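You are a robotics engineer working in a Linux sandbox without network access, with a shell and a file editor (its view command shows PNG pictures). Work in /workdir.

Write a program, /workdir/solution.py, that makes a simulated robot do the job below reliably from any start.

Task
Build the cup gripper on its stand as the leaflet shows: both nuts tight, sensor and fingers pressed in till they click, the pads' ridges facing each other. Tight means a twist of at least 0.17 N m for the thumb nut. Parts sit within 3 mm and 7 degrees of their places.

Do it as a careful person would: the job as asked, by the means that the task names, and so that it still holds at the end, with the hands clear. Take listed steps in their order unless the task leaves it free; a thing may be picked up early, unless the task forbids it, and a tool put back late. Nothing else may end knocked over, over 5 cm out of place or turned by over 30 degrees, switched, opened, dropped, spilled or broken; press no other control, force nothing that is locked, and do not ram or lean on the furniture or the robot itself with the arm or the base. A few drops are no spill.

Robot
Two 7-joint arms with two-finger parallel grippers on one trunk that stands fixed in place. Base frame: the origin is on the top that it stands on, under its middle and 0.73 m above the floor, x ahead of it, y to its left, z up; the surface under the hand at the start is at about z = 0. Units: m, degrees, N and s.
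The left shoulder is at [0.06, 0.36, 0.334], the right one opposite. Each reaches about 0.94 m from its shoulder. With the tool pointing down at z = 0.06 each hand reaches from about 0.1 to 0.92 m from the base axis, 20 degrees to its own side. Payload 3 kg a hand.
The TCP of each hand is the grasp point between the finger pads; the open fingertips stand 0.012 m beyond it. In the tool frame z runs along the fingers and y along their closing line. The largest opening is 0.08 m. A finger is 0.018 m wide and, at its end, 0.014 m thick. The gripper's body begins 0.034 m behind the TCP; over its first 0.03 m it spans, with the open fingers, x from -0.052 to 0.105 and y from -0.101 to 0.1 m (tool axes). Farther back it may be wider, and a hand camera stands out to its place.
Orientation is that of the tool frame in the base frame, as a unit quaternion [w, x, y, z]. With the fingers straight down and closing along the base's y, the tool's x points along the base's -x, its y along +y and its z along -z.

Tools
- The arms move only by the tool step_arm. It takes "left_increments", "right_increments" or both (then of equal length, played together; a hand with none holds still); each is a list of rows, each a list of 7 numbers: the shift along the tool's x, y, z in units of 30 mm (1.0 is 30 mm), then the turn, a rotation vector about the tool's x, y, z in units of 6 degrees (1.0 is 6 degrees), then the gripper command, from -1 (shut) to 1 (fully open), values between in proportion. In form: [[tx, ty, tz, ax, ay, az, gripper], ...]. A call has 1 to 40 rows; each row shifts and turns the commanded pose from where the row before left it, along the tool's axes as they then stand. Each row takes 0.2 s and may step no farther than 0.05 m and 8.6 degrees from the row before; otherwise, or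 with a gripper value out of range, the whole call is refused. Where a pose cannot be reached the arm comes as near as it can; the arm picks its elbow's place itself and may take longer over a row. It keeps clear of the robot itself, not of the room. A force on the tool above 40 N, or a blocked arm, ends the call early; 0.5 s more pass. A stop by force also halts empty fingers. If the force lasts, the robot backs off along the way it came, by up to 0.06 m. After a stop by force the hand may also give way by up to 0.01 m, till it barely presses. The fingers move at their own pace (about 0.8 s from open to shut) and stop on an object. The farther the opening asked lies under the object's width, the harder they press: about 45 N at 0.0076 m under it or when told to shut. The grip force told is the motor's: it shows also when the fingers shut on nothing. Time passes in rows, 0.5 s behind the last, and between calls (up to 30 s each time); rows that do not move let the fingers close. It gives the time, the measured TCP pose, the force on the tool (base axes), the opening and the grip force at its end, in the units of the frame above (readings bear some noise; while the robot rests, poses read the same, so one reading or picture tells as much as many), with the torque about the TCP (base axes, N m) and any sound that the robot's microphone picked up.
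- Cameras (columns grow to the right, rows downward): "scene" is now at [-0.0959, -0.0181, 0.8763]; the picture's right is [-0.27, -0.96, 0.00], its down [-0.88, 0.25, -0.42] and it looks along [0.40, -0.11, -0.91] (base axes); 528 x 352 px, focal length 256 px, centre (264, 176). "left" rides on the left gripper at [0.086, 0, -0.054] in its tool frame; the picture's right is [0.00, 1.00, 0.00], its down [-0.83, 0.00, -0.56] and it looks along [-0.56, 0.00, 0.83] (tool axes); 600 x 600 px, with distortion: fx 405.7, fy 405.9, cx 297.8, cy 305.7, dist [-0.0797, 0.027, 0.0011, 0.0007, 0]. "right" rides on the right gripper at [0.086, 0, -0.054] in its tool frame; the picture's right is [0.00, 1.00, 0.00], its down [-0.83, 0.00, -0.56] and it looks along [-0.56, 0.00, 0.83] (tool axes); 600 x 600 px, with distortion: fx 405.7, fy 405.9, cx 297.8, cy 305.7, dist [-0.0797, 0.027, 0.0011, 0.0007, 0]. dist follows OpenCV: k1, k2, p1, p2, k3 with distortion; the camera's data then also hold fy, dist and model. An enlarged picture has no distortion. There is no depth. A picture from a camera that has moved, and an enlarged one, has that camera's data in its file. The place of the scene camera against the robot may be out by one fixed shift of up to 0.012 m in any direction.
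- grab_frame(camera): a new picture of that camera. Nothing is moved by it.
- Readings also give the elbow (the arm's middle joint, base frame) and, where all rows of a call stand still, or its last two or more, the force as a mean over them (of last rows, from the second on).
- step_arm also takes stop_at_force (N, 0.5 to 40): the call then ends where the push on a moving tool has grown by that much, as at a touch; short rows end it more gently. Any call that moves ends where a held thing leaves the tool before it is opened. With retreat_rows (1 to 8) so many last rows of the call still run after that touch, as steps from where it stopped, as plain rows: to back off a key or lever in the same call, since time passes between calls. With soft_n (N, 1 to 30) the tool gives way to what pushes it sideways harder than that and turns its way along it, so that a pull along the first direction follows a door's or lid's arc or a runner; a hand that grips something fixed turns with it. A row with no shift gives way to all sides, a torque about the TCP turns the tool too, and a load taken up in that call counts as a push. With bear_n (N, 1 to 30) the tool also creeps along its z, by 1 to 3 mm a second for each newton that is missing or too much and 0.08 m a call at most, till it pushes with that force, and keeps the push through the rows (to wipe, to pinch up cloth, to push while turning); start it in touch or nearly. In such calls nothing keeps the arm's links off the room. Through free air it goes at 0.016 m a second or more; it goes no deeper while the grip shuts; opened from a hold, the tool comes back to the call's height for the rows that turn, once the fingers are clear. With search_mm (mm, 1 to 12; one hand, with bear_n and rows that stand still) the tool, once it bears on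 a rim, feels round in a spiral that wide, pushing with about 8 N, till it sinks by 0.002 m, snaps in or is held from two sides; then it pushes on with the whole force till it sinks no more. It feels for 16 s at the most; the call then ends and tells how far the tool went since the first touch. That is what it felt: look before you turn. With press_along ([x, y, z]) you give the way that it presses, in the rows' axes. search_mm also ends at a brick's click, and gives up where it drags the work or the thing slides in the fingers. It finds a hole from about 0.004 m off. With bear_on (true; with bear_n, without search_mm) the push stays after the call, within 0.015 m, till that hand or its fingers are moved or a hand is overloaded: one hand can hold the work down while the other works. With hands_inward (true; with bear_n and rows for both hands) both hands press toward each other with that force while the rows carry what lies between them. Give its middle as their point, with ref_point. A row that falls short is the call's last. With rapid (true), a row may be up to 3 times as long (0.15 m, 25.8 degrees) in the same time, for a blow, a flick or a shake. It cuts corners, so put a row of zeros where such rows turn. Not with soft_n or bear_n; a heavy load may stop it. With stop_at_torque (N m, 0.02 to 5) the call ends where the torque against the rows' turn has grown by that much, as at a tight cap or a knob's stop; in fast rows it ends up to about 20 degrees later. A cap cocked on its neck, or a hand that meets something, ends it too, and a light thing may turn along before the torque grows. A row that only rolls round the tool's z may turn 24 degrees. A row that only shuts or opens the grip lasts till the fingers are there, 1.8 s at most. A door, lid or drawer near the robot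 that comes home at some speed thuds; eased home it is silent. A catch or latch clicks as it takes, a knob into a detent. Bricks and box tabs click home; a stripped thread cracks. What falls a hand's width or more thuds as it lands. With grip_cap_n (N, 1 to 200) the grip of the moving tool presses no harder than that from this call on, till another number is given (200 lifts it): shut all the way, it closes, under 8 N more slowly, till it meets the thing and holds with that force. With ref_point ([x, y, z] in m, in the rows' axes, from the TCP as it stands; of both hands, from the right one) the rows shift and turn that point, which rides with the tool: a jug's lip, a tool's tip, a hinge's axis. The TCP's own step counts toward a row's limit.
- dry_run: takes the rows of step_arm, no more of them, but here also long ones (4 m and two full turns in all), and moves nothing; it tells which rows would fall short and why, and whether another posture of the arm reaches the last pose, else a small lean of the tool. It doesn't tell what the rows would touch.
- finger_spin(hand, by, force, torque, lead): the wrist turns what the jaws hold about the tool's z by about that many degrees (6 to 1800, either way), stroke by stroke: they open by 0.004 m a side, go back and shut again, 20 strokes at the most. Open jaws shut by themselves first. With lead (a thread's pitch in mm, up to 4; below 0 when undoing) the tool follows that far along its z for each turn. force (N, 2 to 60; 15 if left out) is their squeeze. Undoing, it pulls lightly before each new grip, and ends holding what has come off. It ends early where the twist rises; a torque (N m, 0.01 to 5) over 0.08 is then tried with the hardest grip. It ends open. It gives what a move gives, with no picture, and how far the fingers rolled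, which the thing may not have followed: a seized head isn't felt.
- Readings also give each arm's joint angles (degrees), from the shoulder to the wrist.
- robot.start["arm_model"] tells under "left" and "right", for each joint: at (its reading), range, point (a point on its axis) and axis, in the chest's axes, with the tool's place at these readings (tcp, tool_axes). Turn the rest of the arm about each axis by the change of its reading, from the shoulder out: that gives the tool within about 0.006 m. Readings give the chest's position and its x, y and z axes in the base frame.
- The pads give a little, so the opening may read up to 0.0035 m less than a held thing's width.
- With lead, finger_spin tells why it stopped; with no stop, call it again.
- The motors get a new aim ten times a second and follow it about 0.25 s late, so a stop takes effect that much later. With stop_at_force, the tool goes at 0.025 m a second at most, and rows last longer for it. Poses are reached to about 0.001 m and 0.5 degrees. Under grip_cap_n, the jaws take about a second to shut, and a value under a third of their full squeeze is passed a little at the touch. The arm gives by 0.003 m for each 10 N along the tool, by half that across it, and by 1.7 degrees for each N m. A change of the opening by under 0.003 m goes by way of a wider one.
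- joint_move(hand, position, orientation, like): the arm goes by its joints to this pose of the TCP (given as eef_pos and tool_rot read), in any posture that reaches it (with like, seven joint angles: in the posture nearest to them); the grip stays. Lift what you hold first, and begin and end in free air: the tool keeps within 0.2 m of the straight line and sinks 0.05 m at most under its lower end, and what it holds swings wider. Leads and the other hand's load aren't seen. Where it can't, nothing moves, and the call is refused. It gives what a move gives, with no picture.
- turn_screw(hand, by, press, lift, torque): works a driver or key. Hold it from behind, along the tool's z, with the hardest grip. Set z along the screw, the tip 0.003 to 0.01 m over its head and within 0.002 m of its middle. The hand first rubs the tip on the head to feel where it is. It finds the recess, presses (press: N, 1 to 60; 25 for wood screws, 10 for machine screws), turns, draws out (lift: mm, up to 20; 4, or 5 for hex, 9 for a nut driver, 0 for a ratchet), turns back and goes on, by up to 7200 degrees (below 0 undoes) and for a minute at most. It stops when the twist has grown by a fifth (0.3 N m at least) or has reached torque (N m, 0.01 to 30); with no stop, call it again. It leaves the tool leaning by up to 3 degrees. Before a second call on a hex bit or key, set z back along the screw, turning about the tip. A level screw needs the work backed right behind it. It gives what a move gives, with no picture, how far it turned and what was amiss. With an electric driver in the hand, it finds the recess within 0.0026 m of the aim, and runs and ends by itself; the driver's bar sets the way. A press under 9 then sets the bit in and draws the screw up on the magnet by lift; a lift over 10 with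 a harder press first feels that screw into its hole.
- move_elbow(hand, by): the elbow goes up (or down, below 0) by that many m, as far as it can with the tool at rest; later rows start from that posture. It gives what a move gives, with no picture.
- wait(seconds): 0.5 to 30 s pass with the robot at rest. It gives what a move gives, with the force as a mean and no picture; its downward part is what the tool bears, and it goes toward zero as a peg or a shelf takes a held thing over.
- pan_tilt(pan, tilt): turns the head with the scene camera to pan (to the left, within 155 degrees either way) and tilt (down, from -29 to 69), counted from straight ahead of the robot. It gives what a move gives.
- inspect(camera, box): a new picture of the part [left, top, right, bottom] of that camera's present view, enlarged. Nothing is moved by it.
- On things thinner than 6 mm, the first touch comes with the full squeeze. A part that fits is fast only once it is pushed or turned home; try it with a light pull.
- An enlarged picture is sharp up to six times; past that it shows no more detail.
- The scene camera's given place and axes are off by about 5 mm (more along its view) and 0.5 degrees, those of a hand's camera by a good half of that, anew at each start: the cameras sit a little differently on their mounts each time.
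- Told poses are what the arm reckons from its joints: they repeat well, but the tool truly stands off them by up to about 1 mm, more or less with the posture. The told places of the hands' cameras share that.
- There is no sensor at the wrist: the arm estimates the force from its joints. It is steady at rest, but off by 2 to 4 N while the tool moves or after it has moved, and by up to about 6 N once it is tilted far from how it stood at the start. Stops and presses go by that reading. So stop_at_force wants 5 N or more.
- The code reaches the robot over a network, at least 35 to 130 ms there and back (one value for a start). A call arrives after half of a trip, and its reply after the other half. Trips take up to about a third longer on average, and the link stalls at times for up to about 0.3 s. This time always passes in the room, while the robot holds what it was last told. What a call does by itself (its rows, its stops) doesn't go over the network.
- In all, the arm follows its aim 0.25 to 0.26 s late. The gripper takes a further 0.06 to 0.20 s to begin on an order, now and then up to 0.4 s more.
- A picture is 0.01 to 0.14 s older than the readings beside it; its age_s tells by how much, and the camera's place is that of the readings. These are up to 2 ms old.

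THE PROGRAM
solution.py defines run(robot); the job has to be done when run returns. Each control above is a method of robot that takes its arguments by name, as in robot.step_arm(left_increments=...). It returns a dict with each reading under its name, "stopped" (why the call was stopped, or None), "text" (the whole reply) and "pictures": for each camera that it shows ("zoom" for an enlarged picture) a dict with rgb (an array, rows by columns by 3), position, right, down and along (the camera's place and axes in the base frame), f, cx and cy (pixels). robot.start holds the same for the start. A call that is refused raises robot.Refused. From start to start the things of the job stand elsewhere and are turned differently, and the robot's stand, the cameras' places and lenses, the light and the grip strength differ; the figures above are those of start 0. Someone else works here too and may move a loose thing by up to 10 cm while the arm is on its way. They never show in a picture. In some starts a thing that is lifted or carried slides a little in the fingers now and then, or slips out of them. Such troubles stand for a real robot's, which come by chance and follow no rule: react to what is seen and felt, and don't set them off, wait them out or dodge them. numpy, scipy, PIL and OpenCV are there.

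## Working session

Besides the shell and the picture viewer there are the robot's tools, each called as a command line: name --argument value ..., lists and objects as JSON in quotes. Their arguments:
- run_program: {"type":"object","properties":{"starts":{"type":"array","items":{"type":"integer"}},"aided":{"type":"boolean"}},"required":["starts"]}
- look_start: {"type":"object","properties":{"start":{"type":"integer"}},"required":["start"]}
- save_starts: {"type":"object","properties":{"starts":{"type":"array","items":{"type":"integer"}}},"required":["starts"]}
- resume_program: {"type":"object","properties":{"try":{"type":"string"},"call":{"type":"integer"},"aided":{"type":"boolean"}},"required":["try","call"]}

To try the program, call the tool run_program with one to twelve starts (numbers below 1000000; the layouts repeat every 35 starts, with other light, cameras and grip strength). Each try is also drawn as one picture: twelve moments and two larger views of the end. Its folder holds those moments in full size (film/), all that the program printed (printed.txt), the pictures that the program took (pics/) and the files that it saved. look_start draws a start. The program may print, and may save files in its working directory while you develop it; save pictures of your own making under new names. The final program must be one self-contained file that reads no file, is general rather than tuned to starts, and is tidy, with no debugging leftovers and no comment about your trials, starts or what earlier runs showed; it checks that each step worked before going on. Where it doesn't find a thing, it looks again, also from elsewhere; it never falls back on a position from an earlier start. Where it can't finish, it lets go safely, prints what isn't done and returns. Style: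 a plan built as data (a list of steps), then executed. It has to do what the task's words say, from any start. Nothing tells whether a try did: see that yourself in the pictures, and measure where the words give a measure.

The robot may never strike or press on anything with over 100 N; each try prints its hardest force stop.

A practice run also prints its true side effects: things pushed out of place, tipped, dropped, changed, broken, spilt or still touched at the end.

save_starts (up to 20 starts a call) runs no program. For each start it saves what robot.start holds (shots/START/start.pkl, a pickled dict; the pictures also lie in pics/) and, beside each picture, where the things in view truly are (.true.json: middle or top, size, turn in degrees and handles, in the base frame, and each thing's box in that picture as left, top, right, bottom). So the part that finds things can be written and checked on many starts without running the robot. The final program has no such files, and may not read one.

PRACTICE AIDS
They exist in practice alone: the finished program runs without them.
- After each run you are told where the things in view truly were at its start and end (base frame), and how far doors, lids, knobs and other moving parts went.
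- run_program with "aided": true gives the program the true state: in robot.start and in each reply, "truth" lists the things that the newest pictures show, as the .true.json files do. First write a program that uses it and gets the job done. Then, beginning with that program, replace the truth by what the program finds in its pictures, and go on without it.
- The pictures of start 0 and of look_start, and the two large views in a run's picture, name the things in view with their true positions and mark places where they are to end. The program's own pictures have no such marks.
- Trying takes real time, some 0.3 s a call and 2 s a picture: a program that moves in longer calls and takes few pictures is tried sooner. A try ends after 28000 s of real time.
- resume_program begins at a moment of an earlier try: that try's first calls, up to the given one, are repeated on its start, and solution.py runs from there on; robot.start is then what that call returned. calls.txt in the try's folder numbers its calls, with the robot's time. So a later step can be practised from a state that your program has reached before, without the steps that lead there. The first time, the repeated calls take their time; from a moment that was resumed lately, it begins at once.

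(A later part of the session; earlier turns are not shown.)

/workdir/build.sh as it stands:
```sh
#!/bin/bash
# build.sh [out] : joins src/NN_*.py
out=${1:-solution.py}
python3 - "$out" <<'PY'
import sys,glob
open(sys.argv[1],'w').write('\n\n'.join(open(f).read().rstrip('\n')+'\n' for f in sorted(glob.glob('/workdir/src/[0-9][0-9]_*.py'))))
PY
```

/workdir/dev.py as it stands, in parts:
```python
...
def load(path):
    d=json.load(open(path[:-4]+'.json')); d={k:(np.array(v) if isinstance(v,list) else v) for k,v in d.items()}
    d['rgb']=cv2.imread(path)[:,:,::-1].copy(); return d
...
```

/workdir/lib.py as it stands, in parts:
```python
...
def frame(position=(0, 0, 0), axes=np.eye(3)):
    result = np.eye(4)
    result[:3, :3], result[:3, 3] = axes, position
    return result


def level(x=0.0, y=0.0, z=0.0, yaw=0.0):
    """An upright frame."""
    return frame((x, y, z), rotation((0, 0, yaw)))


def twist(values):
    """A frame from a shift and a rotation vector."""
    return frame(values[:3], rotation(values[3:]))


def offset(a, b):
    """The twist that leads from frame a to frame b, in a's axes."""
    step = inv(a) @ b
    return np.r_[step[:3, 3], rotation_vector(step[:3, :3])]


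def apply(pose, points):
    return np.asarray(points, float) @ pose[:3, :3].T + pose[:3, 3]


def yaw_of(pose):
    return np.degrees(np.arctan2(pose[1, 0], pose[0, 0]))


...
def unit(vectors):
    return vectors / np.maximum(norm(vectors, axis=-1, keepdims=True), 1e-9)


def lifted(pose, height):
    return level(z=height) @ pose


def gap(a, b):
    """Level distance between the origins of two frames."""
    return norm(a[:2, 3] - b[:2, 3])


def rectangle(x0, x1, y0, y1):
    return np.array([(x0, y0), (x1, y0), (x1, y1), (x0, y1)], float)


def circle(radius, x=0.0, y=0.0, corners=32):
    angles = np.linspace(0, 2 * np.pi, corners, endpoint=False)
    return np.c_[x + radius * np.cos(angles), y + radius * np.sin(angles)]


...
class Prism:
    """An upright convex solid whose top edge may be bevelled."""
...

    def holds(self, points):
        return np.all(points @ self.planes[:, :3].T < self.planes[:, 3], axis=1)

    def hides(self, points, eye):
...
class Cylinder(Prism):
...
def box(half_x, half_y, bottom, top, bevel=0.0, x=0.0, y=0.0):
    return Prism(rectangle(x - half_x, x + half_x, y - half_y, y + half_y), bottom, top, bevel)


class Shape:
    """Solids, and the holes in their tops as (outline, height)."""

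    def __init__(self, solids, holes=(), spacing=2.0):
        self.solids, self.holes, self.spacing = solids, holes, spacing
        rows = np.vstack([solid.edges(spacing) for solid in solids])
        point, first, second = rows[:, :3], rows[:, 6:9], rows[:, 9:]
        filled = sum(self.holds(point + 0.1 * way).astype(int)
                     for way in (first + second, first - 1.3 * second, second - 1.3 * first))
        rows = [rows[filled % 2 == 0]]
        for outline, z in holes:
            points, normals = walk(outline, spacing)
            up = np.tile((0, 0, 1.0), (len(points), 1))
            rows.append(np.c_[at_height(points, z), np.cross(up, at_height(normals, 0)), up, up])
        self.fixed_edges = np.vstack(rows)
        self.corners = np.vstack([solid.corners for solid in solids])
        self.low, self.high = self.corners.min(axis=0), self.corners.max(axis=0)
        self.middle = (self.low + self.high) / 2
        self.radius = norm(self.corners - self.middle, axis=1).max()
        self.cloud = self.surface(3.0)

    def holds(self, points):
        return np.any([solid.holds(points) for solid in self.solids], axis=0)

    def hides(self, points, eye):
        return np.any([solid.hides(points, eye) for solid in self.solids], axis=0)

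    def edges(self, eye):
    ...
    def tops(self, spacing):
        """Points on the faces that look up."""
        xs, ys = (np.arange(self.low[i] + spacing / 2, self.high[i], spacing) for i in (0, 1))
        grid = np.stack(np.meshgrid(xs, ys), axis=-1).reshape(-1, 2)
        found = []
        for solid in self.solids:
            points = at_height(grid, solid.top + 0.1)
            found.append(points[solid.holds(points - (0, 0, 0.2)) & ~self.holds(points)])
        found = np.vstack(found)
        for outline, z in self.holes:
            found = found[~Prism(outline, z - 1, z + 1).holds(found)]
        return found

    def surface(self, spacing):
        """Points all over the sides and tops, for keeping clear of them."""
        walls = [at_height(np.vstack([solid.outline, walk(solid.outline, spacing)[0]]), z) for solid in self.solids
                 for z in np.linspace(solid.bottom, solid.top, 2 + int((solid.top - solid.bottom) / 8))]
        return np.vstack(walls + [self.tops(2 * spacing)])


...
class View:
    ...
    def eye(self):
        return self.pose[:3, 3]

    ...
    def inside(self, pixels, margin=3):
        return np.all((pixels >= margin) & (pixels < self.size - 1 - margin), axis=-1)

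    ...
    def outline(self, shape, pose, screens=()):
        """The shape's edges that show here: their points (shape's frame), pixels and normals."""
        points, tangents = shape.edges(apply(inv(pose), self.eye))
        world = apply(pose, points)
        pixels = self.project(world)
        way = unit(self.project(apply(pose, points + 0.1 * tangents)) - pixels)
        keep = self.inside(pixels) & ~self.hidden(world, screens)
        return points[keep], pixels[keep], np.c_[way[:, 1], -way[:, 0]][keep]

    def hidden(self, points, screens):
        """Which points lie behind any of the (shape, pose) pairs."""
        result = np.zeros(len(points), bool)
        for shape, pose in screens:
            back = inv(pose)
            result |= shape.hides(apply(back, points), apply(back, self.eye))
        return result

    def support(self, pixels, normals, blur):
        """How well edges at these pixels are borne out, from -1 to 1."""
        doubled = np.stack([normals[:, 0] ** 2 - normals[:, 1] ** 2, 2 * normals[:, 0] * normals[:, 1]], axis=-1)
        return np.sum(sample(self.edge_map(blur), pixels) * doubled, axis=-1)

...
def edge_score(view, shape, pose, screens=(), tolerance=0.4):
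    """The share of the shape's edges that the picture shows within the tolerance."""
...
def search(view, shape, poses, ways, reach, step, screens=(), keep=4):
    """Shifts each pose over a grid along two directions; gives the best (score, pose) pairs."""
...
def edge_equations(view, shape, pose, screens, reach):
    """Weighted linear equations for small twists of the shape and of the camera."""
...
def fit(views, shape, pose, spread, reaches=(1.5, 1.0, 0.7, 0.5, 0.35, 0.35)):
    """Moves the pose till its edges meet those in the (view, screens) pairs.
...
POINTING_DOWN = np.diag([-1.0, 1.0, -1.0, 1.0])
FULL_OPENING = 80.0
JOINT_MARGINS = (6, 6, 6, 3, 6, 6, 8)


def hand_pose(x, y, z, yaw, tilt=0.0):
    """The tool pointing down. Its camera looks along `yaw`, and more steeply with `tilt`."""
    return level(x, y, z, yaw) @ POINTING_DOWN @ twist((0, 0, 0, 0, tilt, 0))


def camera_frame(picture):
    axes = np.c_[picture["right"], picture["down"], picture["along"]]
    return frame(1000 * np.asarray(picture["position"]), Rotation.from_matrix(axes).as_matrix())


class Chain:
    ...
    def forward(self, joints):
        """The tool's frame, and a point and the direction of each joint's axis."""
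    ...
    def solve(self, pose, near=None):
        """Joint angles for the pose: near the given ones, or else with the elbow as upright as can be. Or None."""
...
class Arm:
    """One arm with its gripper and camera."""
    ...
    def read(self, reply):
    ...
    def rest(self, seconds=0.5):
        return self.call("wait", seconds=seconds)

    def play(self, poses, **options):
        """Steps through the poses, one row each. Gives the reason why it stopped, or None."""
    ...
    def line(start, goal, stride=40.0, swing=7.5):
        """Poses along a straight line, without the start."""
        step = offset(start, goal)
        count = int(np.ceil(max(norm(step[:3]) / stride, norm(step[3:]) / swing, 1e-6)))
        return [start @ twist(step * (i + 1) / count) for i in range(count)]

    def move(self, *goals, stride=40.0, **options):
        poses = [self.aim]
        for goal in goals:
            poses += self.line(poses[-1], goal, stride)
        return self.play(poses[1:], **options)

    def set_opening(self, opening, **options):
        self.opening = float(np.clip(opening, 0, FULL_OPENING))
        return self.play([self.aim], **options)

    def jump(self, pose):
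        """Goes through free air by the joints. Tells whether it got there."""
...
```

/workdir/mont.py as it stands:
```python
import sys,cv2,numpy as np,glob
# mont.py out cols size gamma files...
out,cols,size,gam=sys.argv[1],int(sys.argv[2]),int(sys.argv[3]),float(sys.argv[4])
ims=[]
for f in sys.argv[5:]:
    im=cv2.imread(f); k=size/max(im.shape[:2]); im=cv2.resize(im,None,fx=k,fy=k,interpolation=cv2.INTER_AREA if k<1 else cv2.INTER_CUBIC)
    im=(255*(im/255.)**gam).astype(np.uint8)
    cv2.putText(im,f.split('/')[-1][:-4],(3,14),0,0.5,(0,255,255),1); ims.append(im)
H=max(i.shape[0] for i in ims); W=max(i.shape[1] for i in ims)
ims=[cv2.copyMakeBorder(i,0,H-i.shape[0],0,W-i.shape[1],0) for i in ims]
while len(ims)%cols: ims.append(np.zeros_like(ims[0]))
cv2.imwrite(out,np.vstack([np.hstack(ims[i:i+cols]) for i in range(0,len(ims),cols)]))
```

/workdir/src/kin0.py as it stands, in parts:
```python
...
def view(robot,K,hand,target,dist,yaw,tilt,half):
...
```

```bash
cd /workdir && python3 - <<'E'
import re
p='src/10_geometry.py'; s=open(p).read()
s=s.replace('''    def holds(self, points):
        return np.all(points @ self.planes[:, :3].T < self.planes[:, 3], axis=1)
''','''    def distance(self, points):
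        """How far at least the points lie outside; below zero inside."""
        return np.max(points @ self.planes[:, :3].T - self.planes[:, 3], axis=1)
''')
s=s.replace('''class Shape:
    """Solids, and the holes in their tops as (outline, height)."""

    def __init__(self, solids, holes=(), spacing=2.0):
        self.solids, self.holes, self.spacing = solids, holes, spacing
''','''class Body:
    """Solids that belong together."""

    def __init__(self, solids):
        self.solids = solids
        self.corners = np.vstack([solid.corners for solid in solids])
        self.low, self.high = self.corners.min(axis=0), self.corners.max(axis=0)
        self.middle = (self.low + self.high) / 2
        self.radius = norm(self.corners - self.middle, axis=1).max()

    def distance(self, points):
        return np.min([solid.distance(points) for solid in self.solids], axis=0)

    def holds(self, points):
        return self.distance(points) < 0

    def hides(self, points, eye):
        result = norm(np.cross(unit(eye - points), self.middle - points), axis=1) < self.radius
        result[result] = np.any([solid.hides(points[result], eye) for solid in self.solids], axis=0)
        return result


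def hidden(points, eye, screens):
    """Which points lie behind any of the (body, pose) pairs."""
    result = np.zeros(len(points), bool)
    for body, pose in screens:
        back = inv(pose)
        result |= body.hides(apply(back, points), apply(back, eye))
    return result


class Shape(Body):
    """A body that is known by its edges. The holes in its tops are given as (outline, height)."""

    def __init__(self, solids, holes=(), spacing=2.0):
        super().__init__(solids)
        self.holes, self.spacing = holes, spacing
''')
s=s.replace('''        self.corners = np.vstack([solid.corners for solid in solids])
        self.low, self.high = self.corners.min(axis=0), self.corners.max(axis=0)
        self.middle = (self.low + self.high) / 2
        self.radius = norm(self.corners - self.middle, axis=1).max()
        self.cloud = self.surface(3.0)

    def holds(self, points):
        return np.any([solid.holds(points) for solid in self.solids], axis=0)

    def hides(self, points, eye):
        return np.any([solid.hides(points, eye) for solid in self.solids], axis=0)
''','''        self.cloud = self.surface(3.0)
''')
s=s.replace("solid.holds(points - (0, 0, 0.2)) & ~self.holds(points)","(solid.distance(points - (0, 0, 0.2)) < 0) & ~self.holds(points)")
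s=s.replace("found[~Prism(outline, z - 1, z + 1).holds(found)]","found[Prism(outline, z - 1, z + 1).distance(found) > 0]")
s+='''

class Group:
    """(shape, pose) pairs that are seen as one shape."""

    def __init__(self, members):
        self.members = members
        self.corners = np.vstack([apply(pose, shape.corners) for shape, pose in members])
        self.middle = (self.corners.min(axis=0) + self.corners.max(axis=0)) / 2

    def edges(self, eye):
        found = [(shape.edges(apply(inv(pose), eye)), pose) for shape, pose in self.members]
        points = np.vstack([apply(pose, points) for (points, _), pose in found])
        tangents = np.vstack([tangents @ pose[:3, :3].T for (_, tangents), pose in found])
        shown = ~hidden(points + 0.8 * unit(eye - points), eye, self.members)
        return points[shown], tangents[shown]
'''
open(p,'w').write(s)
p='src/30_vision.py'; s=open(p).read()
a=s.index('    def hidden(self, points, screens)'); b=s.index('    def support(')
s=s[:a]+s[b:]
s=s.replace('~self.hidden(world, screens)','~hidden(world, self.eye, screens)')
open(p,'w').write(s)
E
cat > src/20_parts.py <<'E'
# ------------------------------------------------------------------- parts

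EDGE_CONTRAST = 0.06
ROD = 20.0
ROD_TIP = 115.0


def rod_holes(radius, z):
    return [(circle(radius, x, corners=20), z) for x in (-ROD, ROD)]


def rounded(half_x, half_y, radius):
    arc = circle(radius, corners=16)
    return np.vstack([np.roll(arc, -4 * i, axis=0)[:5] + (sx * (half_x - radius), sy * (half_y - radius))
                      for i, (sx, sy) in enumerate(((1, 1), (-1, 1), (-1, -1), (1, -1)))])


SHAPES = dict(
    stand=Shape([box(69.7, 54.7, 0, 8, 0.9), Cylinder(24, 8, 20), Cylinder(31, 20, 28, 0.8)]
                + [Cylinder(2.85, 28, ROD_TIP, 1, x) for x in (-ROD, ROD)],
                [(circle(4.15, x, y, 16), 8.8) for x in (-58, 58) for y in (-43, 43)], 3),
    disc=Shape([Cylinder(29, 0, 12, 0.4)], rod_holes(3.8, 12)),
    ring=Shape([Cylinder(29, 0, 10, 0.4)], rod_holes(3.8, 10) + [(circle(11.2), 10)]),
    motor=Shape([Cylinder(29, 0, 30, 0.4), Cylinder(3, 30, 48, 1)], rod_holes(3.8, 30)),
    rail=Shape([box(82, 26, 0, 8)] + [box(83, 3.3, 8, 19, 0.8, y=y) for y in (-22.7, 22.7)]
               + [box(2, 19.4, 8, 19, 0.8, x) for x in (-81, 81)] + [box(4, 8.4, 8, 19, 0.8, x) for x in (-29, 29)]
               + [box(6.3, 4.4, 8, 19, 0.8, x, y) for x in (-72.7, 72.7) for y in (-15, 15)],
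               rod_holes(3.8, 8) + [(circle(4, corners=20), 8)], 3),
    pinion=Shape([Cylinder(7.8, 0, 10)], [(circle(3.1, corners=20), 9.2), (circle(3.9, corners=20), 10)], 1.5),
    slide=Shape([box(12, 19, 0, 22, 0.8), Prism(rectangle(12, 80, -19, -9.3), 0, 10)],
                [(rectangle(-5, 5, -11, 11), 22)]),
    stop=Shape([box(6, 10, 0, 22)], spacing=1.5),
    cover=Shape([Prism(rounded(32, 26, 3), 0, 10, 0.3)], rod_holes(3.7, 10) + [(circle(5, corners=20), 10)]),
    nut=Shape([Cylinder(7, 0, 5), Cylinder(11.1, 5, 16, 0.4)], [(circle(3.7, corners=20), 16)], 1.5),
    sensor=Shape([Cylinder(4.5, 0, 8.5), Cylinder(7, 8.5, 31, 1)], [(circle(3.5, corners=20), 31.5)], 1.5),
    finger=Shape([box(4, 10, 0, 16), box(7, 14, 16, 30, 0.5), box(4, 11, 30, 72, 1.2)]),
    pad=Shape([box(8.5, 15.5, 0, 34),
               Prism([(8.5, 3), (15, 13), (15, 15.5), (8.5, 15.5)], 0, 34),
               Prism([(8.5, -3), (8.5, -15.5), (15, -15.5), (15, -13)], 0, 34)], spacing=1.5),
    holder=Shape([box(85, 28, 0, 12, 0.5)] + [box(8, 14.5, 12, 24, 0.8, x) for x in (-62, 62)]
                 + [Cylinder(8, 12, 18)], spacing=4),
)
E
python3 - <<'E'
p='/workdir/src/40_arm.py'; s=open(p).read()
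s=s.replace('''def camera_frame(picture):''','''def hand_body(opening):
    """The gripper, its camera and the wrist, in the tool's frame."""
    fingers = [box(half_x, half_y, top, tip, y=side * (opening / 2 + half_y)) for side in (-1, 1)
               for half_x, half_y, top, tip in ((9, 7.25, -6, FINGERTIP), (11, 10.5, -34, -6))]
    return Body(fingers + [box(21, 103, -100, -34), box(16, 20, -80, -34, x=-37), box(44, 22, -100, -44, x=65),
                           box(75, 75, -300, -100)])


def camera_frame(picture):''')
s=s.replace("FULL_OPENING = 80.0\n","FULL_OPENING = 80.0\nFINGERTIP = 12.0\n")
open(p,'w').write(s)
E
cat > x1.py <<'E'

# ---- experiment
import pickle,os,sys
np.set_printoptions(precision=2,suppress=True,linewidth=170)
VIEWS=[]
def save(tag,view,items,screens=()):
    im=(255*(view.rgb[:,:,::-1]/255.)**.7).astype('u1').copy()
    for k,(shape,pose) in enumerate(items):
        _,px,_=view.outline(shape,pose,screens[k] if screens else ())
        for u,v in px: cv2.circle(im,(int(round(u*16)),int(round(v*16))),14,[(255,0,255),(0,255,255),(0,255,0)][k%3],-1,cv2.LINE_AA,4)
    cv2.imwrite('o%03d_%s.png'%(len(VIEWS),tag),im)
    VIEWS.append((tag,dict(rgb=view.rgb,f=view.f,cx=view.centre[0]+.5,cy=view.centre[1]+.5),view.pose,view.tool,[p for _,p in items],view.width))
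    pickle.dump(VIEWS,open('views.pkl','wb'))
FLAT=np.eye(3)[:2]
def look(a,pts,m=6):
    a.rest(); v=a.look(pts,m); v.hand=(hand_body(a.width),a.pose); v.width=a.width; return v
def park(a):
    b=np.radians(60); return hand_pose(60+420*np.cos(b),a.side*(360+420*np.sin(b)),380,60*a.side)
def travel(a,goal):
    q0,q1=a.joints,a.chain.solve(goal)
    if q1 is None: raise RuntimeError('no ik')
    n=int(max(abs(q1-q0).max()/2,2)); P=[a.chain.forward(q0+(q1-q0)*i/n)[0] for i in range(n+1)]
    e0,e1=offset(P[0],a.aim),offset(P[-1],goal)
    P=[p@twist(e0+(e1-e0)*i/n) for i,p in enumerate(P)]
    for i,p in enumerate(P): p[2,3]=a.aim[2,3]+(goal[2,3]-a.aim[2,3])*i/n
    rows=[P[0]]
    for i in range(1,n+1):
        if i==n: rows+=a.line(rows[-1],goal)
        else:
            d=offset(rows[-1],P[i+1])
            if norm(d[:3])>38 or norm(d[3:])>7.4: rows+=a.line(rows[-1],P[i])
    return a.play(rows[1:])
def calibrate(a,stand):
    from scipy.optimize import least_squares
    S=SHAPES['stand']; obs=[]; y0=-90*a.side; x,y=stand[:2,3]
    for k,(yaw,tilt,z,back) in enumerate(((180,0,180,20),(90,25,180,-40),(0,30,170,-50),(0,0,170,10))):
        w=y0+yaw*a.side; P=hand_pose(x-back*np.cos(np.radians(w)),y-back*np.sin(np.radians(w)),z,w,tilt)
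        if k==0: a.jump(lifted(P,80)); a.move(P)
        else: travel(a,P)
        v=look(a,apply(stand,S.corners))
        c=search(v,S,[stand@level(yaw=t) for t in(-1,0,1)],FLAT,10,1.2,[v.hand])
        Q=fit([(v,[v.hand])],S,c[0][1],(9,9,6,1,1,3),(4,3,2,1.5,1,.7,.5,.35,.35))
        J=.3*edge_equations(v,S,Q,[v.hand],.35)[0]
        W=np.linalg.cholesky(inv(inv(J.T@J)+np.diag([.25,.25,.25,.07,.07,.07])**2)).T
        obs.append((v.tool@a.mount,inv(v.pose)@Q,W))
    def r(p):
        St=stand@twist(p[6:]); return np.concatenate([W@offset(St,C@twist(p[:6])@seen) for C,seen,W in obs]+[p/(4,4,4,.4,.4,.4,20,20,.6,.05,.05,9)])
    sol=least_squares(r,np.zeros(12)); a.mount=a.mount@twist(sol.x[:6]); print(a.name,'cal',sol.x,round(sol.cost,1))
    return stand@twist(sol.x[6:]*(1,1,1,0,0,1))
def upright(P): return level(*P[:3,3],yaw_of(P))
GRIP=dict(disc=(0,3,58),ring=(0,2.5,58),motor=(0,20,58),rail=(0,4,52),pinion=(0,5.5,16),slide=(0,12.5,38),stop=(0,12.5,20),cover=(0,2,52),nut=(0,5,22),sensor=(0,14,14),finger=(0,33,22),pad=(0,12,31))
def pick(a,kind,P,gy,others=()):
    S=SHAPES[kind]; gx,tip,w=GRIP[kind]; G=hand_pose(gx,0,tip+12,gy); round_=kind in('pinion','nut','sensor')
    a.opening=min(80,w+14)
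    up=lifted(P@G,70)
    travel(a,frame((*up[:2,3],max(a.aim[2,3],200)),up[:3,:3])); a.move(up)
    v1=look(a,apply(P,S.corners),12); sc=[v1.hand]+list(others)
    c=search(v1,S,[P@level(yaw=t) for t in ((0,) if round_ else (-3,-1.5,0,1.5,3))],FLAT,7,.7,sc)
    P=fit([(v1,sc)],S,c[0][1],(9,9,.6,0,0,0 if round_ else 9)); save(kind+'1',v1,[(S,P)],[sc])
    a.move(lifted(P@G,60)); st=a.move(P@G,stop_at_force=10)
    v2=look(a,apply(P,S.corners)); sc2=[v2.hand]+list(others)
    P2=fit([(v1,sc),(v2,sc2)],S,P,(9,9,1,0,0,0 if round_ else 9)); save(kind+'2',v2,[(S,P2)],[sc2])
    a.set_opening(0)
    v3=look(a,apply(P,S.corners)); sc3=[v3.hand]+list(others)
    P3=fit([(v3,sc3)],S,P2,(2,2,.1,.3,.3,0 if round_ else 3)); save(kind+'3',v3,[(S,P3)],[sc3])
    H=inv(a.pose)@P3
    print(kind,'stop',st,'P',P[:3,3],'12',offset(P,P2)[[0,1,2,5]],'shut',offset(P2,P3),'w',round(a.width,1),'held',offset(inv(G),H),'sc',np.array([edge_score(v1,S,P,sc),edge_score(v3,S,P3,sc3)]))
    return H
def align(a,kind,H,stand,built,seat,entry,base=None):
    S=SHAPES[kind]; round_=kind in('pinion','nut','sensor')
    goal=lifted(stand@seat,entry+4)@inv(H)
    high=max(goal[2,3]+15,190)
    st=a.move(frame((*a.aim[:2,3],high),a.aim[:3,:3])) or travel(a,frame((*goal[:2,3],high),goal[:3,:3])) or a.move(goal,stop_at_force=10)
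    Gp=Group(built); v=look(a,np.vstack([apply(stand,SHAPES['stand'].corners),apply(a.pose@H,S.corners)]))
    sc=[v.hand,(S,a.pose@H)]
    st2=fit([(v,sc)],Gp,stand,(2,2,1,.1,.1,.5)); save(kind+'4',v,[(Gp,st2)],[sc])
    v=look(a,np.vstack([apply(stand@seat@level(z=entry-3),S.corners),apply(a.pose@H,S.corners)]))
    P=fit([(v,[v.hand])],S,a.pose@H,(.3,.3,.5,1,1,0 if round_ else 1)); save(kind+'5',v,[(S,P),(Gp,st2)],[[v.hand],sc])
    print('  hover',st,'stand',offset(stand,st2),'slip',offset(a.pose@H,P))
    H=inv(a.pose)@P
    T=st2@seat@inv(H)
    a.move(lifted(T,entry+2)); a.rest(); print('  err',offset(lifted(T,entry+2),a.pose),'F',a.force)
    return H,T,st2
def state(a): return 'F %s w %.1f'%(a.force,a.width)
def place(a,kind,H,stand,built,seat,entry,drop=0.0,gap_=5):
    S=SHAPES[kind]
    H,T,st2=align(a,kind,H,stand,built,seat,entry)
    s=a.move(lifted(T,max(entry-4,drop)),stride=1.5,stop_at_force=8); print('  enter',s,offset(T,a.pose),state(a))
    if not s and entry-4>drop: s=a.move(lifted(T,drop),stride=5,stop_at_force=10); print('  down',s,offset(T,a.pose),state(a))
    a.set_opening(a.width+gap_)
    for l in a.reply['text'].split('\n'):
        if 'sound' in l or 'hear' in l: print('  ',l)
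    a.move(lifted(a.aim,max(45,160-a.aim[2,3])))
    v=look(a,apply(stand@seat,S.corners),15); sc=[v.hand]+[(s,st2@p) for s,p in built]
    P=fit([(v,sc)],S,st2@seat,(1,1,1,.5,.5,0 if kind in('pinion','nut','sensor') else 2)); save(kind+'6',v,[(S,P)],[sc])
    print('  seat',offset(st2@seat,P),round(edge_score(v,S,P,sc),2))
    built.append((S,seat))
    return st2
def run(robot):
    L,R=Arm(robot,'left'),Arm(robot,'right')
    for a in (L,R): a.move(frame((*a.pose[:2,3],380),a.pose[:3,:3]))
    for a in (L,R): a.jump(park(a))
    stand=level(360.3,-149.7,0,90); St={}
    St['right']=calibrate(R,stand); R.move(lifted(R.aim,100)); R.jump(park(R))
    St['left']=calibrate(L,stand)
    built=[(SHAPES['stand'],np.eye(4))]
    def do(a,kind,P,gy,seat,entry,drop=0,gap_=5):
        H=pick(a,kind,P,gy); St[a.name]=upright(place(a,kind,H,St[a.name],built,seat,entry,drop,gap_))
    try:
        do(L,'disc',level(175,194,0,123),180,level(0,0,28,0),87,41)
        L.move(lifted(L.aim,100)); L.jump(park(L)); R.jump(hand_pose(300,-200,280,90))
        do(R,'ring',level(119,-137,0,17),90-17,level(0,0,40,0),75,29) if 0 else None
        R.jump(park(R)); L.jump(hand_pose(300,-100,280,-90))
        do(L,'ring',level(119,-137,0,17),-107,level(0,0,40,180),75,29)
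        do(L,'motor',level(263,143,0,-89),0,level(0,0,50,180),65,1.5)
        do(L,'rail',level(371,50,0,-68),0,level(0,0,80,180),35,0)
        do(L,'pinion',level(383,296,0,0),0,level(0,0,88,-180),10,6.5,4)
    finally:
        pickle.dump((St,[p for _,p in built],L.mount,R.mount),open('state.pkl','wb'))
E
./build.sh lib.py && cat lib.py x1.py > solution.py && python3 -c "import solution"
```

```text
(no output)
```

run_program --starts '[0]'

```text
start 0: the program crashed; ended at 13 s after 8 calls; force stops 0; side effects: none; picture: runs/012_start0/film.png
truly, at the start (base frame, m): adapter disc middle [0.175, 0.194, 0.006], turned 123.0 degrees; light ring middle [0.119, -0.137, 0.005], turned -163.0 degrees; motor block middle [0.263, 0.143, 0.024], turned -89.0 degrees; rail housing middle [0.371, 0.05, 0.009], turned -68.0 degrees; cover plate middle [0.368, 0.192, 0.005], turned -87.0 degrees; toothed slide middle [0.348, -0.486, 0.011], turned 99.0 degrees; end stop middle [0.454, 0.116, 0.011], turned -168.0 degrees; toothed slide middle [0.254, -0.212, 0.011], turned -82.0 degrees; end stop middle [0.495, 0.157, 0.011], turned -41.0 degrees; cup pad middle [0.317, -0.329, 0.017], turned 147.0 degrees; thumb nut middle [0.451, -0.126, 0.008], turned 8.0 degrees; gripper finger middle [0.426, -0.29, 0.048], turned -80.0 degrees; thumb nut middle [0.488, -0.027, 0.008], turned -160.0 degrees; gripper finger middle [0.448, -0.412, 0.048], turned -80.0 degrees; leaflet middle [0.662, -0.052, 0.133], turned -95.0 degrees; parts holder middle [0.437, -0.351, 0.012], turned -80.0 degrees
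truly, at the end (base frame, m): adapter disc middle [0.175, 0.194, 0.006], turned 123.0 degrees; light ring middle [0.119, -0.137, 0.005], turned -163.0 degrees; motor block middle [0.263, 0.143, 0.024], turned -89.0 degrees; rail housing middle [0.371, 0.05, 0.009], turned -68.0 degrees; cover plate middle [0.368, 0.192, 0.005], turned -87.0 degrees; toothed slide middle [0.348, -0.486, 0.011], turned 99.0 degrees; end stop middle [0.454, 0.116, 0.011], turned -168.0 degrees; toothed slide middle [0.254, -0.212, 0.011], turned -82.0 degrees; end stop middle [0.495, 0.157, 0.011], turned -41.0 degrees; cup pad middle [0.317, -0.329, 0.017], turned 147.0 degrees; thumb nut middle [0.451, -0.126, 0.008], turned 8.0 degrees; gripper finger middle [0.426, -0.29, 0.048], turned -80.0 degrees; thumb nut middle [0.488, -0.027, 0.008], turned -160.0 degrees; gripper finger middle [0.448, -0.412, 0.048], turned -80.0 degrees; cup sensor middle [0.239, -0.469, 0.016], turned 130.0 degrees; parts holder middle [0.437, -0.351, 0.012], turned -80.0 degrees
Traceback (most recent call last):
  File "solution.py", line 732, in run
    St['right']=calibrate(R,stand); R.move(lifted(R.aim,100)); R.jump(park(R))
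                ~~~~~~~~~^^^^^^^^^
  File "solution.py", line 670, in calibrate
    Q=fit([(v,[v.hand])],S,c[0][1],(9,9,6,1,1,3),(4,3,2,1.5,1,.7,.5,.35,.35))
                           ~^^^
IndexError: list index out of range
```

```bash
cd /workdir && python3 - <<'E'
p='/workdir/src/40_arm.py'; s=open(p).read()
a=s.index('def hand_body'); b=s.index('def camera_frame')
s=s[:a]+'''def jaws(opening):
    """The fingers and the palm, in the tool's frame."""
    return Body([box(half_x, half_y, top, tip, y=side * (opening / 2 + half_y)) for side in (-1, 1)
                 for half_x, half_y, top, tip in ((9, 7.25, -6, FINGERTIP), (11, 10.5, -34, -6))]
                + [box(21, 103, -100, -34)])


def whole_hand(opening):
    """The jaws with the box behind them, the camera and the wrist."""
    return Body(jaws(opening).solids + [box(16, 20, -80, -34, x=-37), box(44, 22, -100, -44, x=65),
                                        box(75, 75, -300, -100)])


'''+s[b:]
open(p,'w').write(s)
E
sed -i 's/hand_body/jaws/' x1.py; ./build.sh lib.py && cat lib.py x1.py > solution.py
```

```text
(no output)
```

run_program --starts '[0]'

```text
start 0: the program crashed; ended at 54 s after 32 calls; force stops 0; side effects: none; picture: runs/013_start0/film.png
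truly, at the start (base frame, m): adapter disc middle [0.175, 0.194, 0.006], turned 123.0 degrees; light ring middle [0.119, -0.137, 0.005], turned -163.0 degrees; motor block middle [0.263, 0.143, 0.024], turned -89.0 degrees; rail housing middle [0.371, 0.05, 0.009], turned -68.0 degrees; cover plate middle [0.368, 0.192, 0.005], turned -87.0 degrees; toothed slide middle [0.348, -0.486, 0.011], turned 99.0 degrees; end stop middle [0.454, 0.116, 0.011], turned -168.0 degrees; toothed slide middle [0.254, -0.212, 0.011], turned -82.0 degrees; end stop middle [0.495, 0.157, 0.011], turned -41.0 degrees; cup pad middle [0.317, -0.329, 0.017], turned 147.0 degrees; thumb nut middle [0.451, -0.126, 0.008], turned 8.0 degrees; gripper finger middle [0.426, -0.29, 0.048], turned -80.0 degrees; thumb nut middle [0.488, -0.027, 0.008], turned -160.0 degrees; gripper finger middle [0.448, -0.412, 0.048], turned -80.0 degrees; leaflet middle [0.662, -0.052, 0.133], turned -95.0 degrees; parts holder middle [0.437, -0.351, 0.012], turned -80.0 degrees
truly, at the end (base frame, m): adapter disc middle [0.175, 0.194, 0.006], turned 123.0 degrees; light ring middle [0.119, -0.137, 0.005], turned -163.0 degrees; motor block middle [0.263, 0.143, 0.024], turned -89.0 degrees; rail housing middle [0.371, 0.05, 0.009], turned -68.0 degrees; cover plate middle [0.368, 0.192, 0.005], turned -87.0 degrees; toothed slide middle [0.348, -0.486, 0.011], turned 99.0 degrees; end stop middle [0.454, 0.116, 0.011], turned -168.0 degrees; toothed slide middle [0.254, -0.212, 0.011], turned -82.0 degrees; end stop middle [0.495, 0.157, 0.011], turned -41.0 degrees; cup pad middle [0.317, -0.329, 0.017], turned 147.0 degrees; thumb nut middle [0.451, -0.126, 0.008], turned 8.0 degrees; gripper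 finger middle [0.426, -0.29, 0.048], turned -80.0 degrees; thumb nut middle [0.488, -0.027, 0.008], turned -160.0 degrees; gripper finger middle [0.448, -0.412, 0.048], turned -80.0 degrees; parts holder middle [0.437, -0.351, 0.012], turned -80.0 degrees; leaflet middle [0.662, -0.052, 0.133], turned -95.0 degrees
right cal [ 0.61 -2.29  1.61 -0.15 -0.09 -0.13  0.08  0.13  0.16 -0.01 -0.01 -0.07] 4.7
left cal [ 2.52 -2.25 -0.41 -0.18  0.16  0.06  0.19  0.27  0.29 -0.02  0.    0.2 ] 6.8
Traceback (most recent call last):
  File "solution.py", line 743, in run
    do(L,'disc',level(175,194,0,123),180,level(0,0,28,0),87,41)
    ~~^^^^^^^^^^^^^^^^^^^^^^^^^^^^^^^^^^^^^^^^^^^^^^^^^^^^^^^^^
  File "solution.py", line 741, in do
    H=pick(a,kind,P,gy); St[a.name]=upright(place(a,kind,H,St[a.name],built,seat,entry,drop,gap_))
  File "solution.py", line 689, in pick
    travel(a,frame((*up[:2,3],max(a.aim[2,3],200)),up[:3,:3])); a.move(up)
    ~~~~~~^^^^^^^^^^^^^^^^^^^^^^^^^^^^^^^^^^^^^^^^^^^^^^^^^^^^
  File "solution.py", line 654, in travel
    if q1 is None: raise RuntimeError('no ik')
                   ^^^^^^^^^^^^^^^^^^^^^^^^^^^
RuntimeError: no ik
```

```bash
cd /workdir && cat > gt.py <<'E'
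# ground truth of the 35 layouts as (kind, x, y, z, yaw, tilt)
import pickle,glob,json,numpy as np
NAMES={'adapter disc':'disc','light ring':'ring','motor block':'motor','rail housing':'rail','cover plate':'cover','toothed slide':'slide','end stop':'stop','cup pad':'pad','thumb nut':'nut','gripper finger':'finger','cup sensor':'sensor','pinion':'pinion','parts holder':'holder','leaflet':'leaflet','notebook':'notebook'}
def conv(t):
    k=NAMES[t['name']]; x,y,z=1000*np.array(t['centre']); yaw=t['yaw']; c,s=np.cos(np.radians(yaw)),np.sin(np.radians(yaw))
    if k=='slide': x,y,yaw=x+34*c,y+34*s,yaw+180
    if k=='pad': x,y,yaw=x+3.3*c,y+3.3*s,yaw+180
    return (k,x,y,1000*t['foot_top_z'][0],yaw,t['tilt'])
def survey(s): return pickle.load(open(glob.glob('/workdir/runs/0[01][089]_start%d/survey.pkl'%s)[0],'rb'))
def layout(s):
    T=list(survey(s)[1])
    for f in glob.glob('/workdir/shots/%d/pics/*.true.json'%s): T+=json.load(open(f))['things']
    out=[]
    for t in map(conv,T):
        if not any(o[0]==t[0] and np.hypot(o[1]-t[1],o[2]-t[2])<8 for o in out): out.append(t)
    return out
if __name__=='__main__':
    L={s:layout(s) for s in range(35)}; pickle.dump(L,open('v/layouts.pkl','wb'))
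    for t in L[0]: print(t[0],np.round(t[1:]))
    print([(s,len(L[s])) for s in L if len(L[s])!=20])
E
python3 gt.py
```

```text
disc [175. 194.   0. 123.   0.]
ring [ 119. -137.    0. -163.    0.]
motor [263. 143.   0. -89.   0.]
rail [371.  50.   0. -68.   0.]
cover [368. 192.   0. -87.   0.]
slide [ 343. -452.    0.  279.    0.]
stop [ 454.  116.    0. -168.    0.]
slide [ 259. -246.    0.   98.    0.]
stop [495. 157.   0. -41.   0.]
pad [ 314. -327.    0.  327.    0.]
nut [ 451. -126.    0.    8.    0.]
finger [ 426. -290.   12.  -80.    0.]
nut [ 488.  -27.    0. -160.    0.]
finger [ 448. -412.   12.  -80.    0.]
leaflet [662. -52.   0. -95.   0.]
holder [ 437. -351.    0.  -80.    0.]
pinion [383. 296.   0. 166.   0.]
notebook [660. 320.   0. -78.   0.]
sensor [ 239. -469.    0.  130.    0.]
[(0, 19), (1, 19), (4, 18), (5, 16), (6, 18), (9, 18), (13, 19), (14, 17), (15, 18), (22, 16), (23, 19), (24, 19), (25, 17), (27, 18), (28, 18), (29, 17), (30, 19), (31, 19), (33, 16)]
```

```bash
cd /workdir && python3 - <<'E'
s=open('x1.py').read()
s=s[:s.index('def run(robot)')]
s+='''
TRUE=[('disc',175,194,0,123),('ring',119,-137,0,-163),('motor',263,143,0,-89),('rail',371,50,0,-68),('cover',368,192,0,-87),('slide',343,-452,0,279),('slide',259,-246,0,98),('stop',454,116,0,-168),('stop',495,157,0,-41),('pad',314,-327,0,327),('nut',451,-126,0,0),('nut',488,-27,0,0),('finger',426,-290,12,-80),('finger',448,-412,12,-80),('pinion',383,296,0,0),('sensor',239,-469,0,0),('holder',437,-351,0,-80)]
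def room(tool,opening,cloud):
    c=cloud[norm(cloud[:,:2]-tool[:2,3],axis=1)<140]
    return min(whole_hand(opening).distance(apply(inv(tool),c)).min(),8) if len(c) else 8
def choose(arms,kind,P,seat,St,loose,built,cur,drop,gap_):
    gx,tip,w=GRIP[kind]; round_=kind in('pinion','nut','sensor'); opts=[]
    cloud=np.vstack([apply(p,SHAPES[k].cloud) for k,p in loose]+[apply(St['left']@p,s.cloud) for s,p in built])
    for a in arms:
        for gy in (range(0,360,15) if round_ or kind in('disc','ring','motor') else (0,180)):
            G=hand_pose(gx,0,tip+12,gy); q=a.chain.solve(P@G); q2=a.chain.solve(lifted(P@G,190))
            if q is None or q2 is None or abs(q[2])>15 or abs(q2[2])>15: continue
            r=room(P@G,min(80,w+14),cloud)
            for t in ([-gy,180-gy] if round_ else (0,) if kind in('slide','pad') else (0,180)):
                T=lifted(St[a.name]@seat@level(yaw=t)@G,drop); q3=a.chain.solve(T)
                if q3 is None: continue
                opts.append((-r*20+abs(q3[6]+45*a.side*0)*.2+abs(q[6]-q3[6])*.1+30*(a is not cur),len(opts),a,gy,t,r,room(T,w+gap_,cloud)))
    return min(opts)[2:]
STEPS=[('disc',level(0,0,28),87,41,5),('ring',level(0,0,40),75,29,5),('motor',level(0,0,50),65,1.5,5),('rail',level(0,0,80),35,0,5),('pinion',level(0,0,88),10,6.5,4),
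 ('slide',level(-50,0,88),11,0,5),('slide',level(50,0,88,180),11,0,5),('stop',level(-72.5,0,88),11,0,5),('stop',level(72.5,0,88),11,0,5),('cover',level(0,0,99),16,0,5)]
def run(robot):
    L,R=Arm(robot,'left'),Arm(robot,'right')
    for a in (L,R): a.move(frame((*a.pose[:2,3],380),a.pose[:3,:3]))
    for a in (L,R): a.jump(park(a))
    stand=level(360.3,-149.7,0,90); St={}
    St['left']=calibrate(L,stand); L.move(lifted(L.aim,100)); L.jump(park(L))
    St['right']=calibrate(R,stand); cur=R
    built=[(SHAPES['stand'],np.eye(4))]; loose=[(t[0],level(*t[1:])) for t in TRUE]
    try:
        for kind,seat,entry,drop,gap_ in STEPS:
            i=[k for k,_ in loose].index(kind); P=loose.pop(i)[1]
            a,gy,t,r1,r2=choose((L,R),kind,P,seat,St,loose,built,cur,drop,gap_); print(kind,a.name,gy,t,round(r1,1),round(r2,1),'t',a.reply['time'])
            if a is not cur:
                cur.move(lifted(cur.aim,100)); cur.jump(park(cur)); cur=a; a.jump(hand_pose(380,100*a.side,280,-45*a.side))
            a.move(frame((*a.aim[:2,3],max(a.aim[2,3],200)),a.aim[:3,:3]))
            H=pick(a,kind,P,gy,[(SHAPES[k],p) for k,p in loose if gap(p,P)<150])
            s2=upright(place(a,kind,H,St[a.name],built,seat@level(yaw=t),entry,drop,gap_))
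    finally:
        pickle.dump((St,[p for _,p in built],L.mount,R.mount),open('state.pkl','wb'))
'''
open('x1.py','w').write(s)
E
cat lib.py x1.py > solution.py
```

```text
(no output)
```

run_program --starts '[0]'

```text
start 0: the program crashed; ended at 229 s after 169 calls; force stops 0; side effects: none; picture: runs/014_start0/film.png
truly, at the start (base frame, m): adapter disc middle [0.175, 0.194, 0.006], turned 123.0 degrees; light ring middle [0.119, -0.137, 0.005], turned -163.0 degrees; motor block middle [0.263, 0.143, 0.024], turned -89.0 degrees; rail housing middle [0.371, 0.05, 0.009], turned -68.0 degrees; cover plate middle [0.368, 0.192, 0.005], turned -87.0 degrees; toothed slide middle [0.348, -0.486, 0.011], turned 99.0 degrees; end stop middle [0.454, 0.116, 0.011], turned -168.0 degrees; toothed slide middle [0.254, -0.212, 0.011], turned -82.0 degrees; end stop middle [0.495, 0.157, 0.011], turned -41.0 degrees; cup pad middle [0.317, -0.329, 0.017], turned 147.0 degrees; thumb nut middle [0.451, -0.126, 0.008], turned 8.0 degrees; gripper finger middle [0.426, -0.29, 0.048], turned -80.0 degrees; thumb nut middle [0.488, -0.027, 0.008], turned -160.0 degrees; gripper finger middle [0.448, -0.412, 0.048], turned -80.0 degrees; leaflet middle [0.662, -0.052, 0.133], turned -95.0 degrees; parts holder middle [0.437, -0.351, 0.012], turned -80.0 degrees
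truly, at the end (base frame, m): motor block middle [0.36, -0.149, 0.074], turned -90.0 degrees; rail housing middle [0.36, -0.15, 0.089], turned -90.0 degrees; cover plate middle [0.368, 0.192, 0.005], turned -87.0 degrees; pinion middle [0.359, -0.149, 0.093], turned 122.0 degrees; toothed slide middle [0.348, -0.486, 0.011], turned 99.0 degrees; end stop middle [0.454, 0.116, 0.011], turned -168.0 degrees; toothed slide middle [0.254, -0.212, 0.011], turned -82.0 degrees; end stop middle [0.495, 0.157, 0.011], turned -41.0 degrees; cup pad middle [0.317, -0.329, 0.017], turned 147.0 degrees; thumb nut middle [0.451, -0.126, 0.008], turned 8.0 degrees; gripper finger middle [0.426, -0.29, 0.048], turned -80.0 degrees; thumb nut middle [0.488, -0.027, 0.008], turned -160.0 degrees; gripper finger middle [0.448, -0.412, 0.048], turned -80.0 degrees; parts holder middle [0.437, -0.351, 0.012], turned -80.0 degrees; leaflet middle [0.662, -0.052, 0.133], turned -95.0 degrees
 seat [-0.31 -0.12  0.88  0.01 -0.03 -0.49] 0.96
motor left 30 180 8 2.5 t 132.0
motor stop None P [262.74 143.14   0.29] 12 [-0.04  0.05 -0.19 -0.06] shut [-0.4  -0.    0.07  0.03 -0.15  0.32] w 57.6 held [ 0.44  0.4  -0.33  0.24 -0.01  0.4 ] sc [0.97 0.91]
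  hover None stand [ 0.38  0.52  0.19 -0.01  0.   -0.05] slip [-0.02 -0.07  0.07 -0.07 -0.07 -0.04]
  err [ 0.17  0.6   0.15  0.05 -0.12 -0.08] F [-1.34  0.91 -0.86]
  enter None [  0.68   0.1  -61.14   0.05  -0.12  -0.08] F [-1.   0.1 -0.3] w 57.6
  down None [ 0.34  0.12 -0.74  0.05 -0.12 -0.08] F [-0.9  1.5 -2.1] w 57.6
  seat [ 0.01 -0.14 -0.28 -0.12 -0.07 -0.33] 0.97
rail left 0 180 8 3.9 t 165.0
rail stop None P [370.43  51.06  -0.74] 12 [0.23 0.11 0.07 0.13] shut [ 0.06 -0.38  0.    0.03 -0.02  0.09] w 51.8 held [ 0.61  0.02  0.24 -0.01  0.23  0.17] sc [0.62 0.58]
  hover None stand [ 0. -0.  0.  0.  0.  0.] slip [ 0.04  0.04  0.11  0.27 -0.12  0.03]
  err [ 0.53 -0.12  0.85 -0.18 -0.29 -0.13] F [-1.03  0.18 -0.26]
  enter None [  0.47  -0.26 -30.45  -0.18  -0.29  -0.05] F [-1.7  1.3 -0.3] w 51.8
  down None [ 0.53 -0.22  0.75 -0.18 -0.29 -0.05] F [-0.8  1.8  0.8] w 51.8
  seat [ 0.05 -0.03 -1.06  0.04 -0.31 -0.05] 0.56
pinion left 315 -135 8 0.9 t 194.9
pinion stop None P [383.06 296.62  -0.01] 12 [-0.45 -0.09  0.5   0.  ] shut [ 0.35  0.16  0.   -0.01 -0.01  0.  ] w 14.6 held [ 0.28 -0.28  1.6   0.1  -0.05  0.03] sc [0.5  0.72]
  hover None stand [ 0.17 -0.06 -0.94 -0.    0.01  0.07] slip [-0.    0.01  0.03 -0.11 -0.09 -0.  ]
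  err [ 0.45  0.01  0.73 -0.25 -0.09  0.03] F [-1.11  1.21  1.09]
  enter stopped in row 4 (left hand): the force on the tool changed by as much as was asked; the commanded pose now lies on the row's line, as far along as the tool got [ 0.67 -0.6  -9.87 -0.17 -0.01  0.03] F [-1.   1.5  1.8] w 14.6
  seat [-0.18 -0.15  0.08 -0.   -0.01 -0.  ] 0.59
Traceback (most recent call last):
  File "solution.py", line 763, in run
    a,gy,t,r1,r2=choose((L,R),kind,P,seat,St,loose,built,cur,drop,gap_); print(kind,a.name,gy,t,round(r1,1),round(r2,1),'t',a.reply['time'])
                 ~~~~~~^^^^^^^^^^^^^^^^^^^^^^^^^^^^^^^^^^^^^^^^^^^^^^^^
  File "solution.py", line 749, in choose
    return min(opts)[2:]
           ~~~^^^^^^
ValueError: min() iterable argument is empty
```

```bash
cd /workdir && head -18 runs/014_start0/printed.txt | cut -c1-250; python3 mont.py v/a.png 6 330 1 runs/014_start0/o0*.png
```

```text
left cal [ 2.53 -2.42 -0.1  -0.16  0.13  0.17  0.3   0.59 -0.    0.03  0.01  0.07] 6.6
right cal [ 0.45 -2.11  1.25 -0.16 -0.05 -0.27  0.32  0.07  0.51 -0.02 -0.03  0.09] 4.1
disc right 330 0 8 3.5 t 55.1
disc stop None P [175.4  194.7    0.44] 12 [-0.12  0.19  0.5   0.15] shut [ 0.34  0.16 -0.01 -0.09 -0.1   0.31] w 57.2 held [-0.19  0.08  0.94 -0.23 -0.01  0.37] sc [0.96 0.94]
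  hover None stand [-0.56 -0.06  0.37 -0.01  0.02 -0.09] slip [ 0.12 -0.06 -0.09  0.02 -0.   -0.07]
  err [ 0.47  0.49 -0.57 -0.12  0.11  0.12] F [-0.31  0.09 -1.21]
  enter None [  0.57   0.76 -83.27  -0.12   0.11   0.12] F [-0.9 -0.4 -0.8] w 57.2
  down None [  0.56   0.6  -40.67  -0.12   0.11   0.12] F [ 0.4 -0.2 -0.1] w 57.2
  seat [ 0.54  0.08 -0.02 -0.08 -0.12  0.26] 0.95
ring left 30 180 8 2.5 t 37.4
ring stop None P [ 119.42 -136.1     0.23] 12 [ 0.03  0.06 -0.23  0.06] shut [ 0.05 -0.2   0.03  0.05 -0.16  0.17] w 57.2 held [ 0.02 -0.02 -0.26  0.06 -0.27  0.51] sc [0.98 0.91]
  hover None stand [ 0.51  0.27 -0.19  0.02 -0.01  0.02] slip [ 0.01  0.02 -0.02 -0.06 -0.16 -0.02]
  err [-0.09  0.12 -0.51  0.22 -0.13  0.12] F [-0.91  1.65  0.51]
  enter None [ -0.26   0.12 -71.91   0.22  -0.13   0.12] F [-1.4  1.3  0.9] w 57.2
  down None [  0.4    0.51 -29.1    0.22  -0.13   0.12] F [ 0.3 -0.7  1.1] w 57.2
  seat [-0.31 -0.12  0.88  0.01 -0.03 -0.49] 0.96
motor left 30 180 8 2.5 t 132.0
motor stop None P [262.74 143.14   0.29] 12 [-0.04  0.05 -0.19 -0.06] shut [-0.4  -0.    0.07  0.03 -0.15  0.32] w 57.6 held [ 0.44  0.4  -0.33  0.24 -0.01  0.4 ] sc [0.97 0.91]
```

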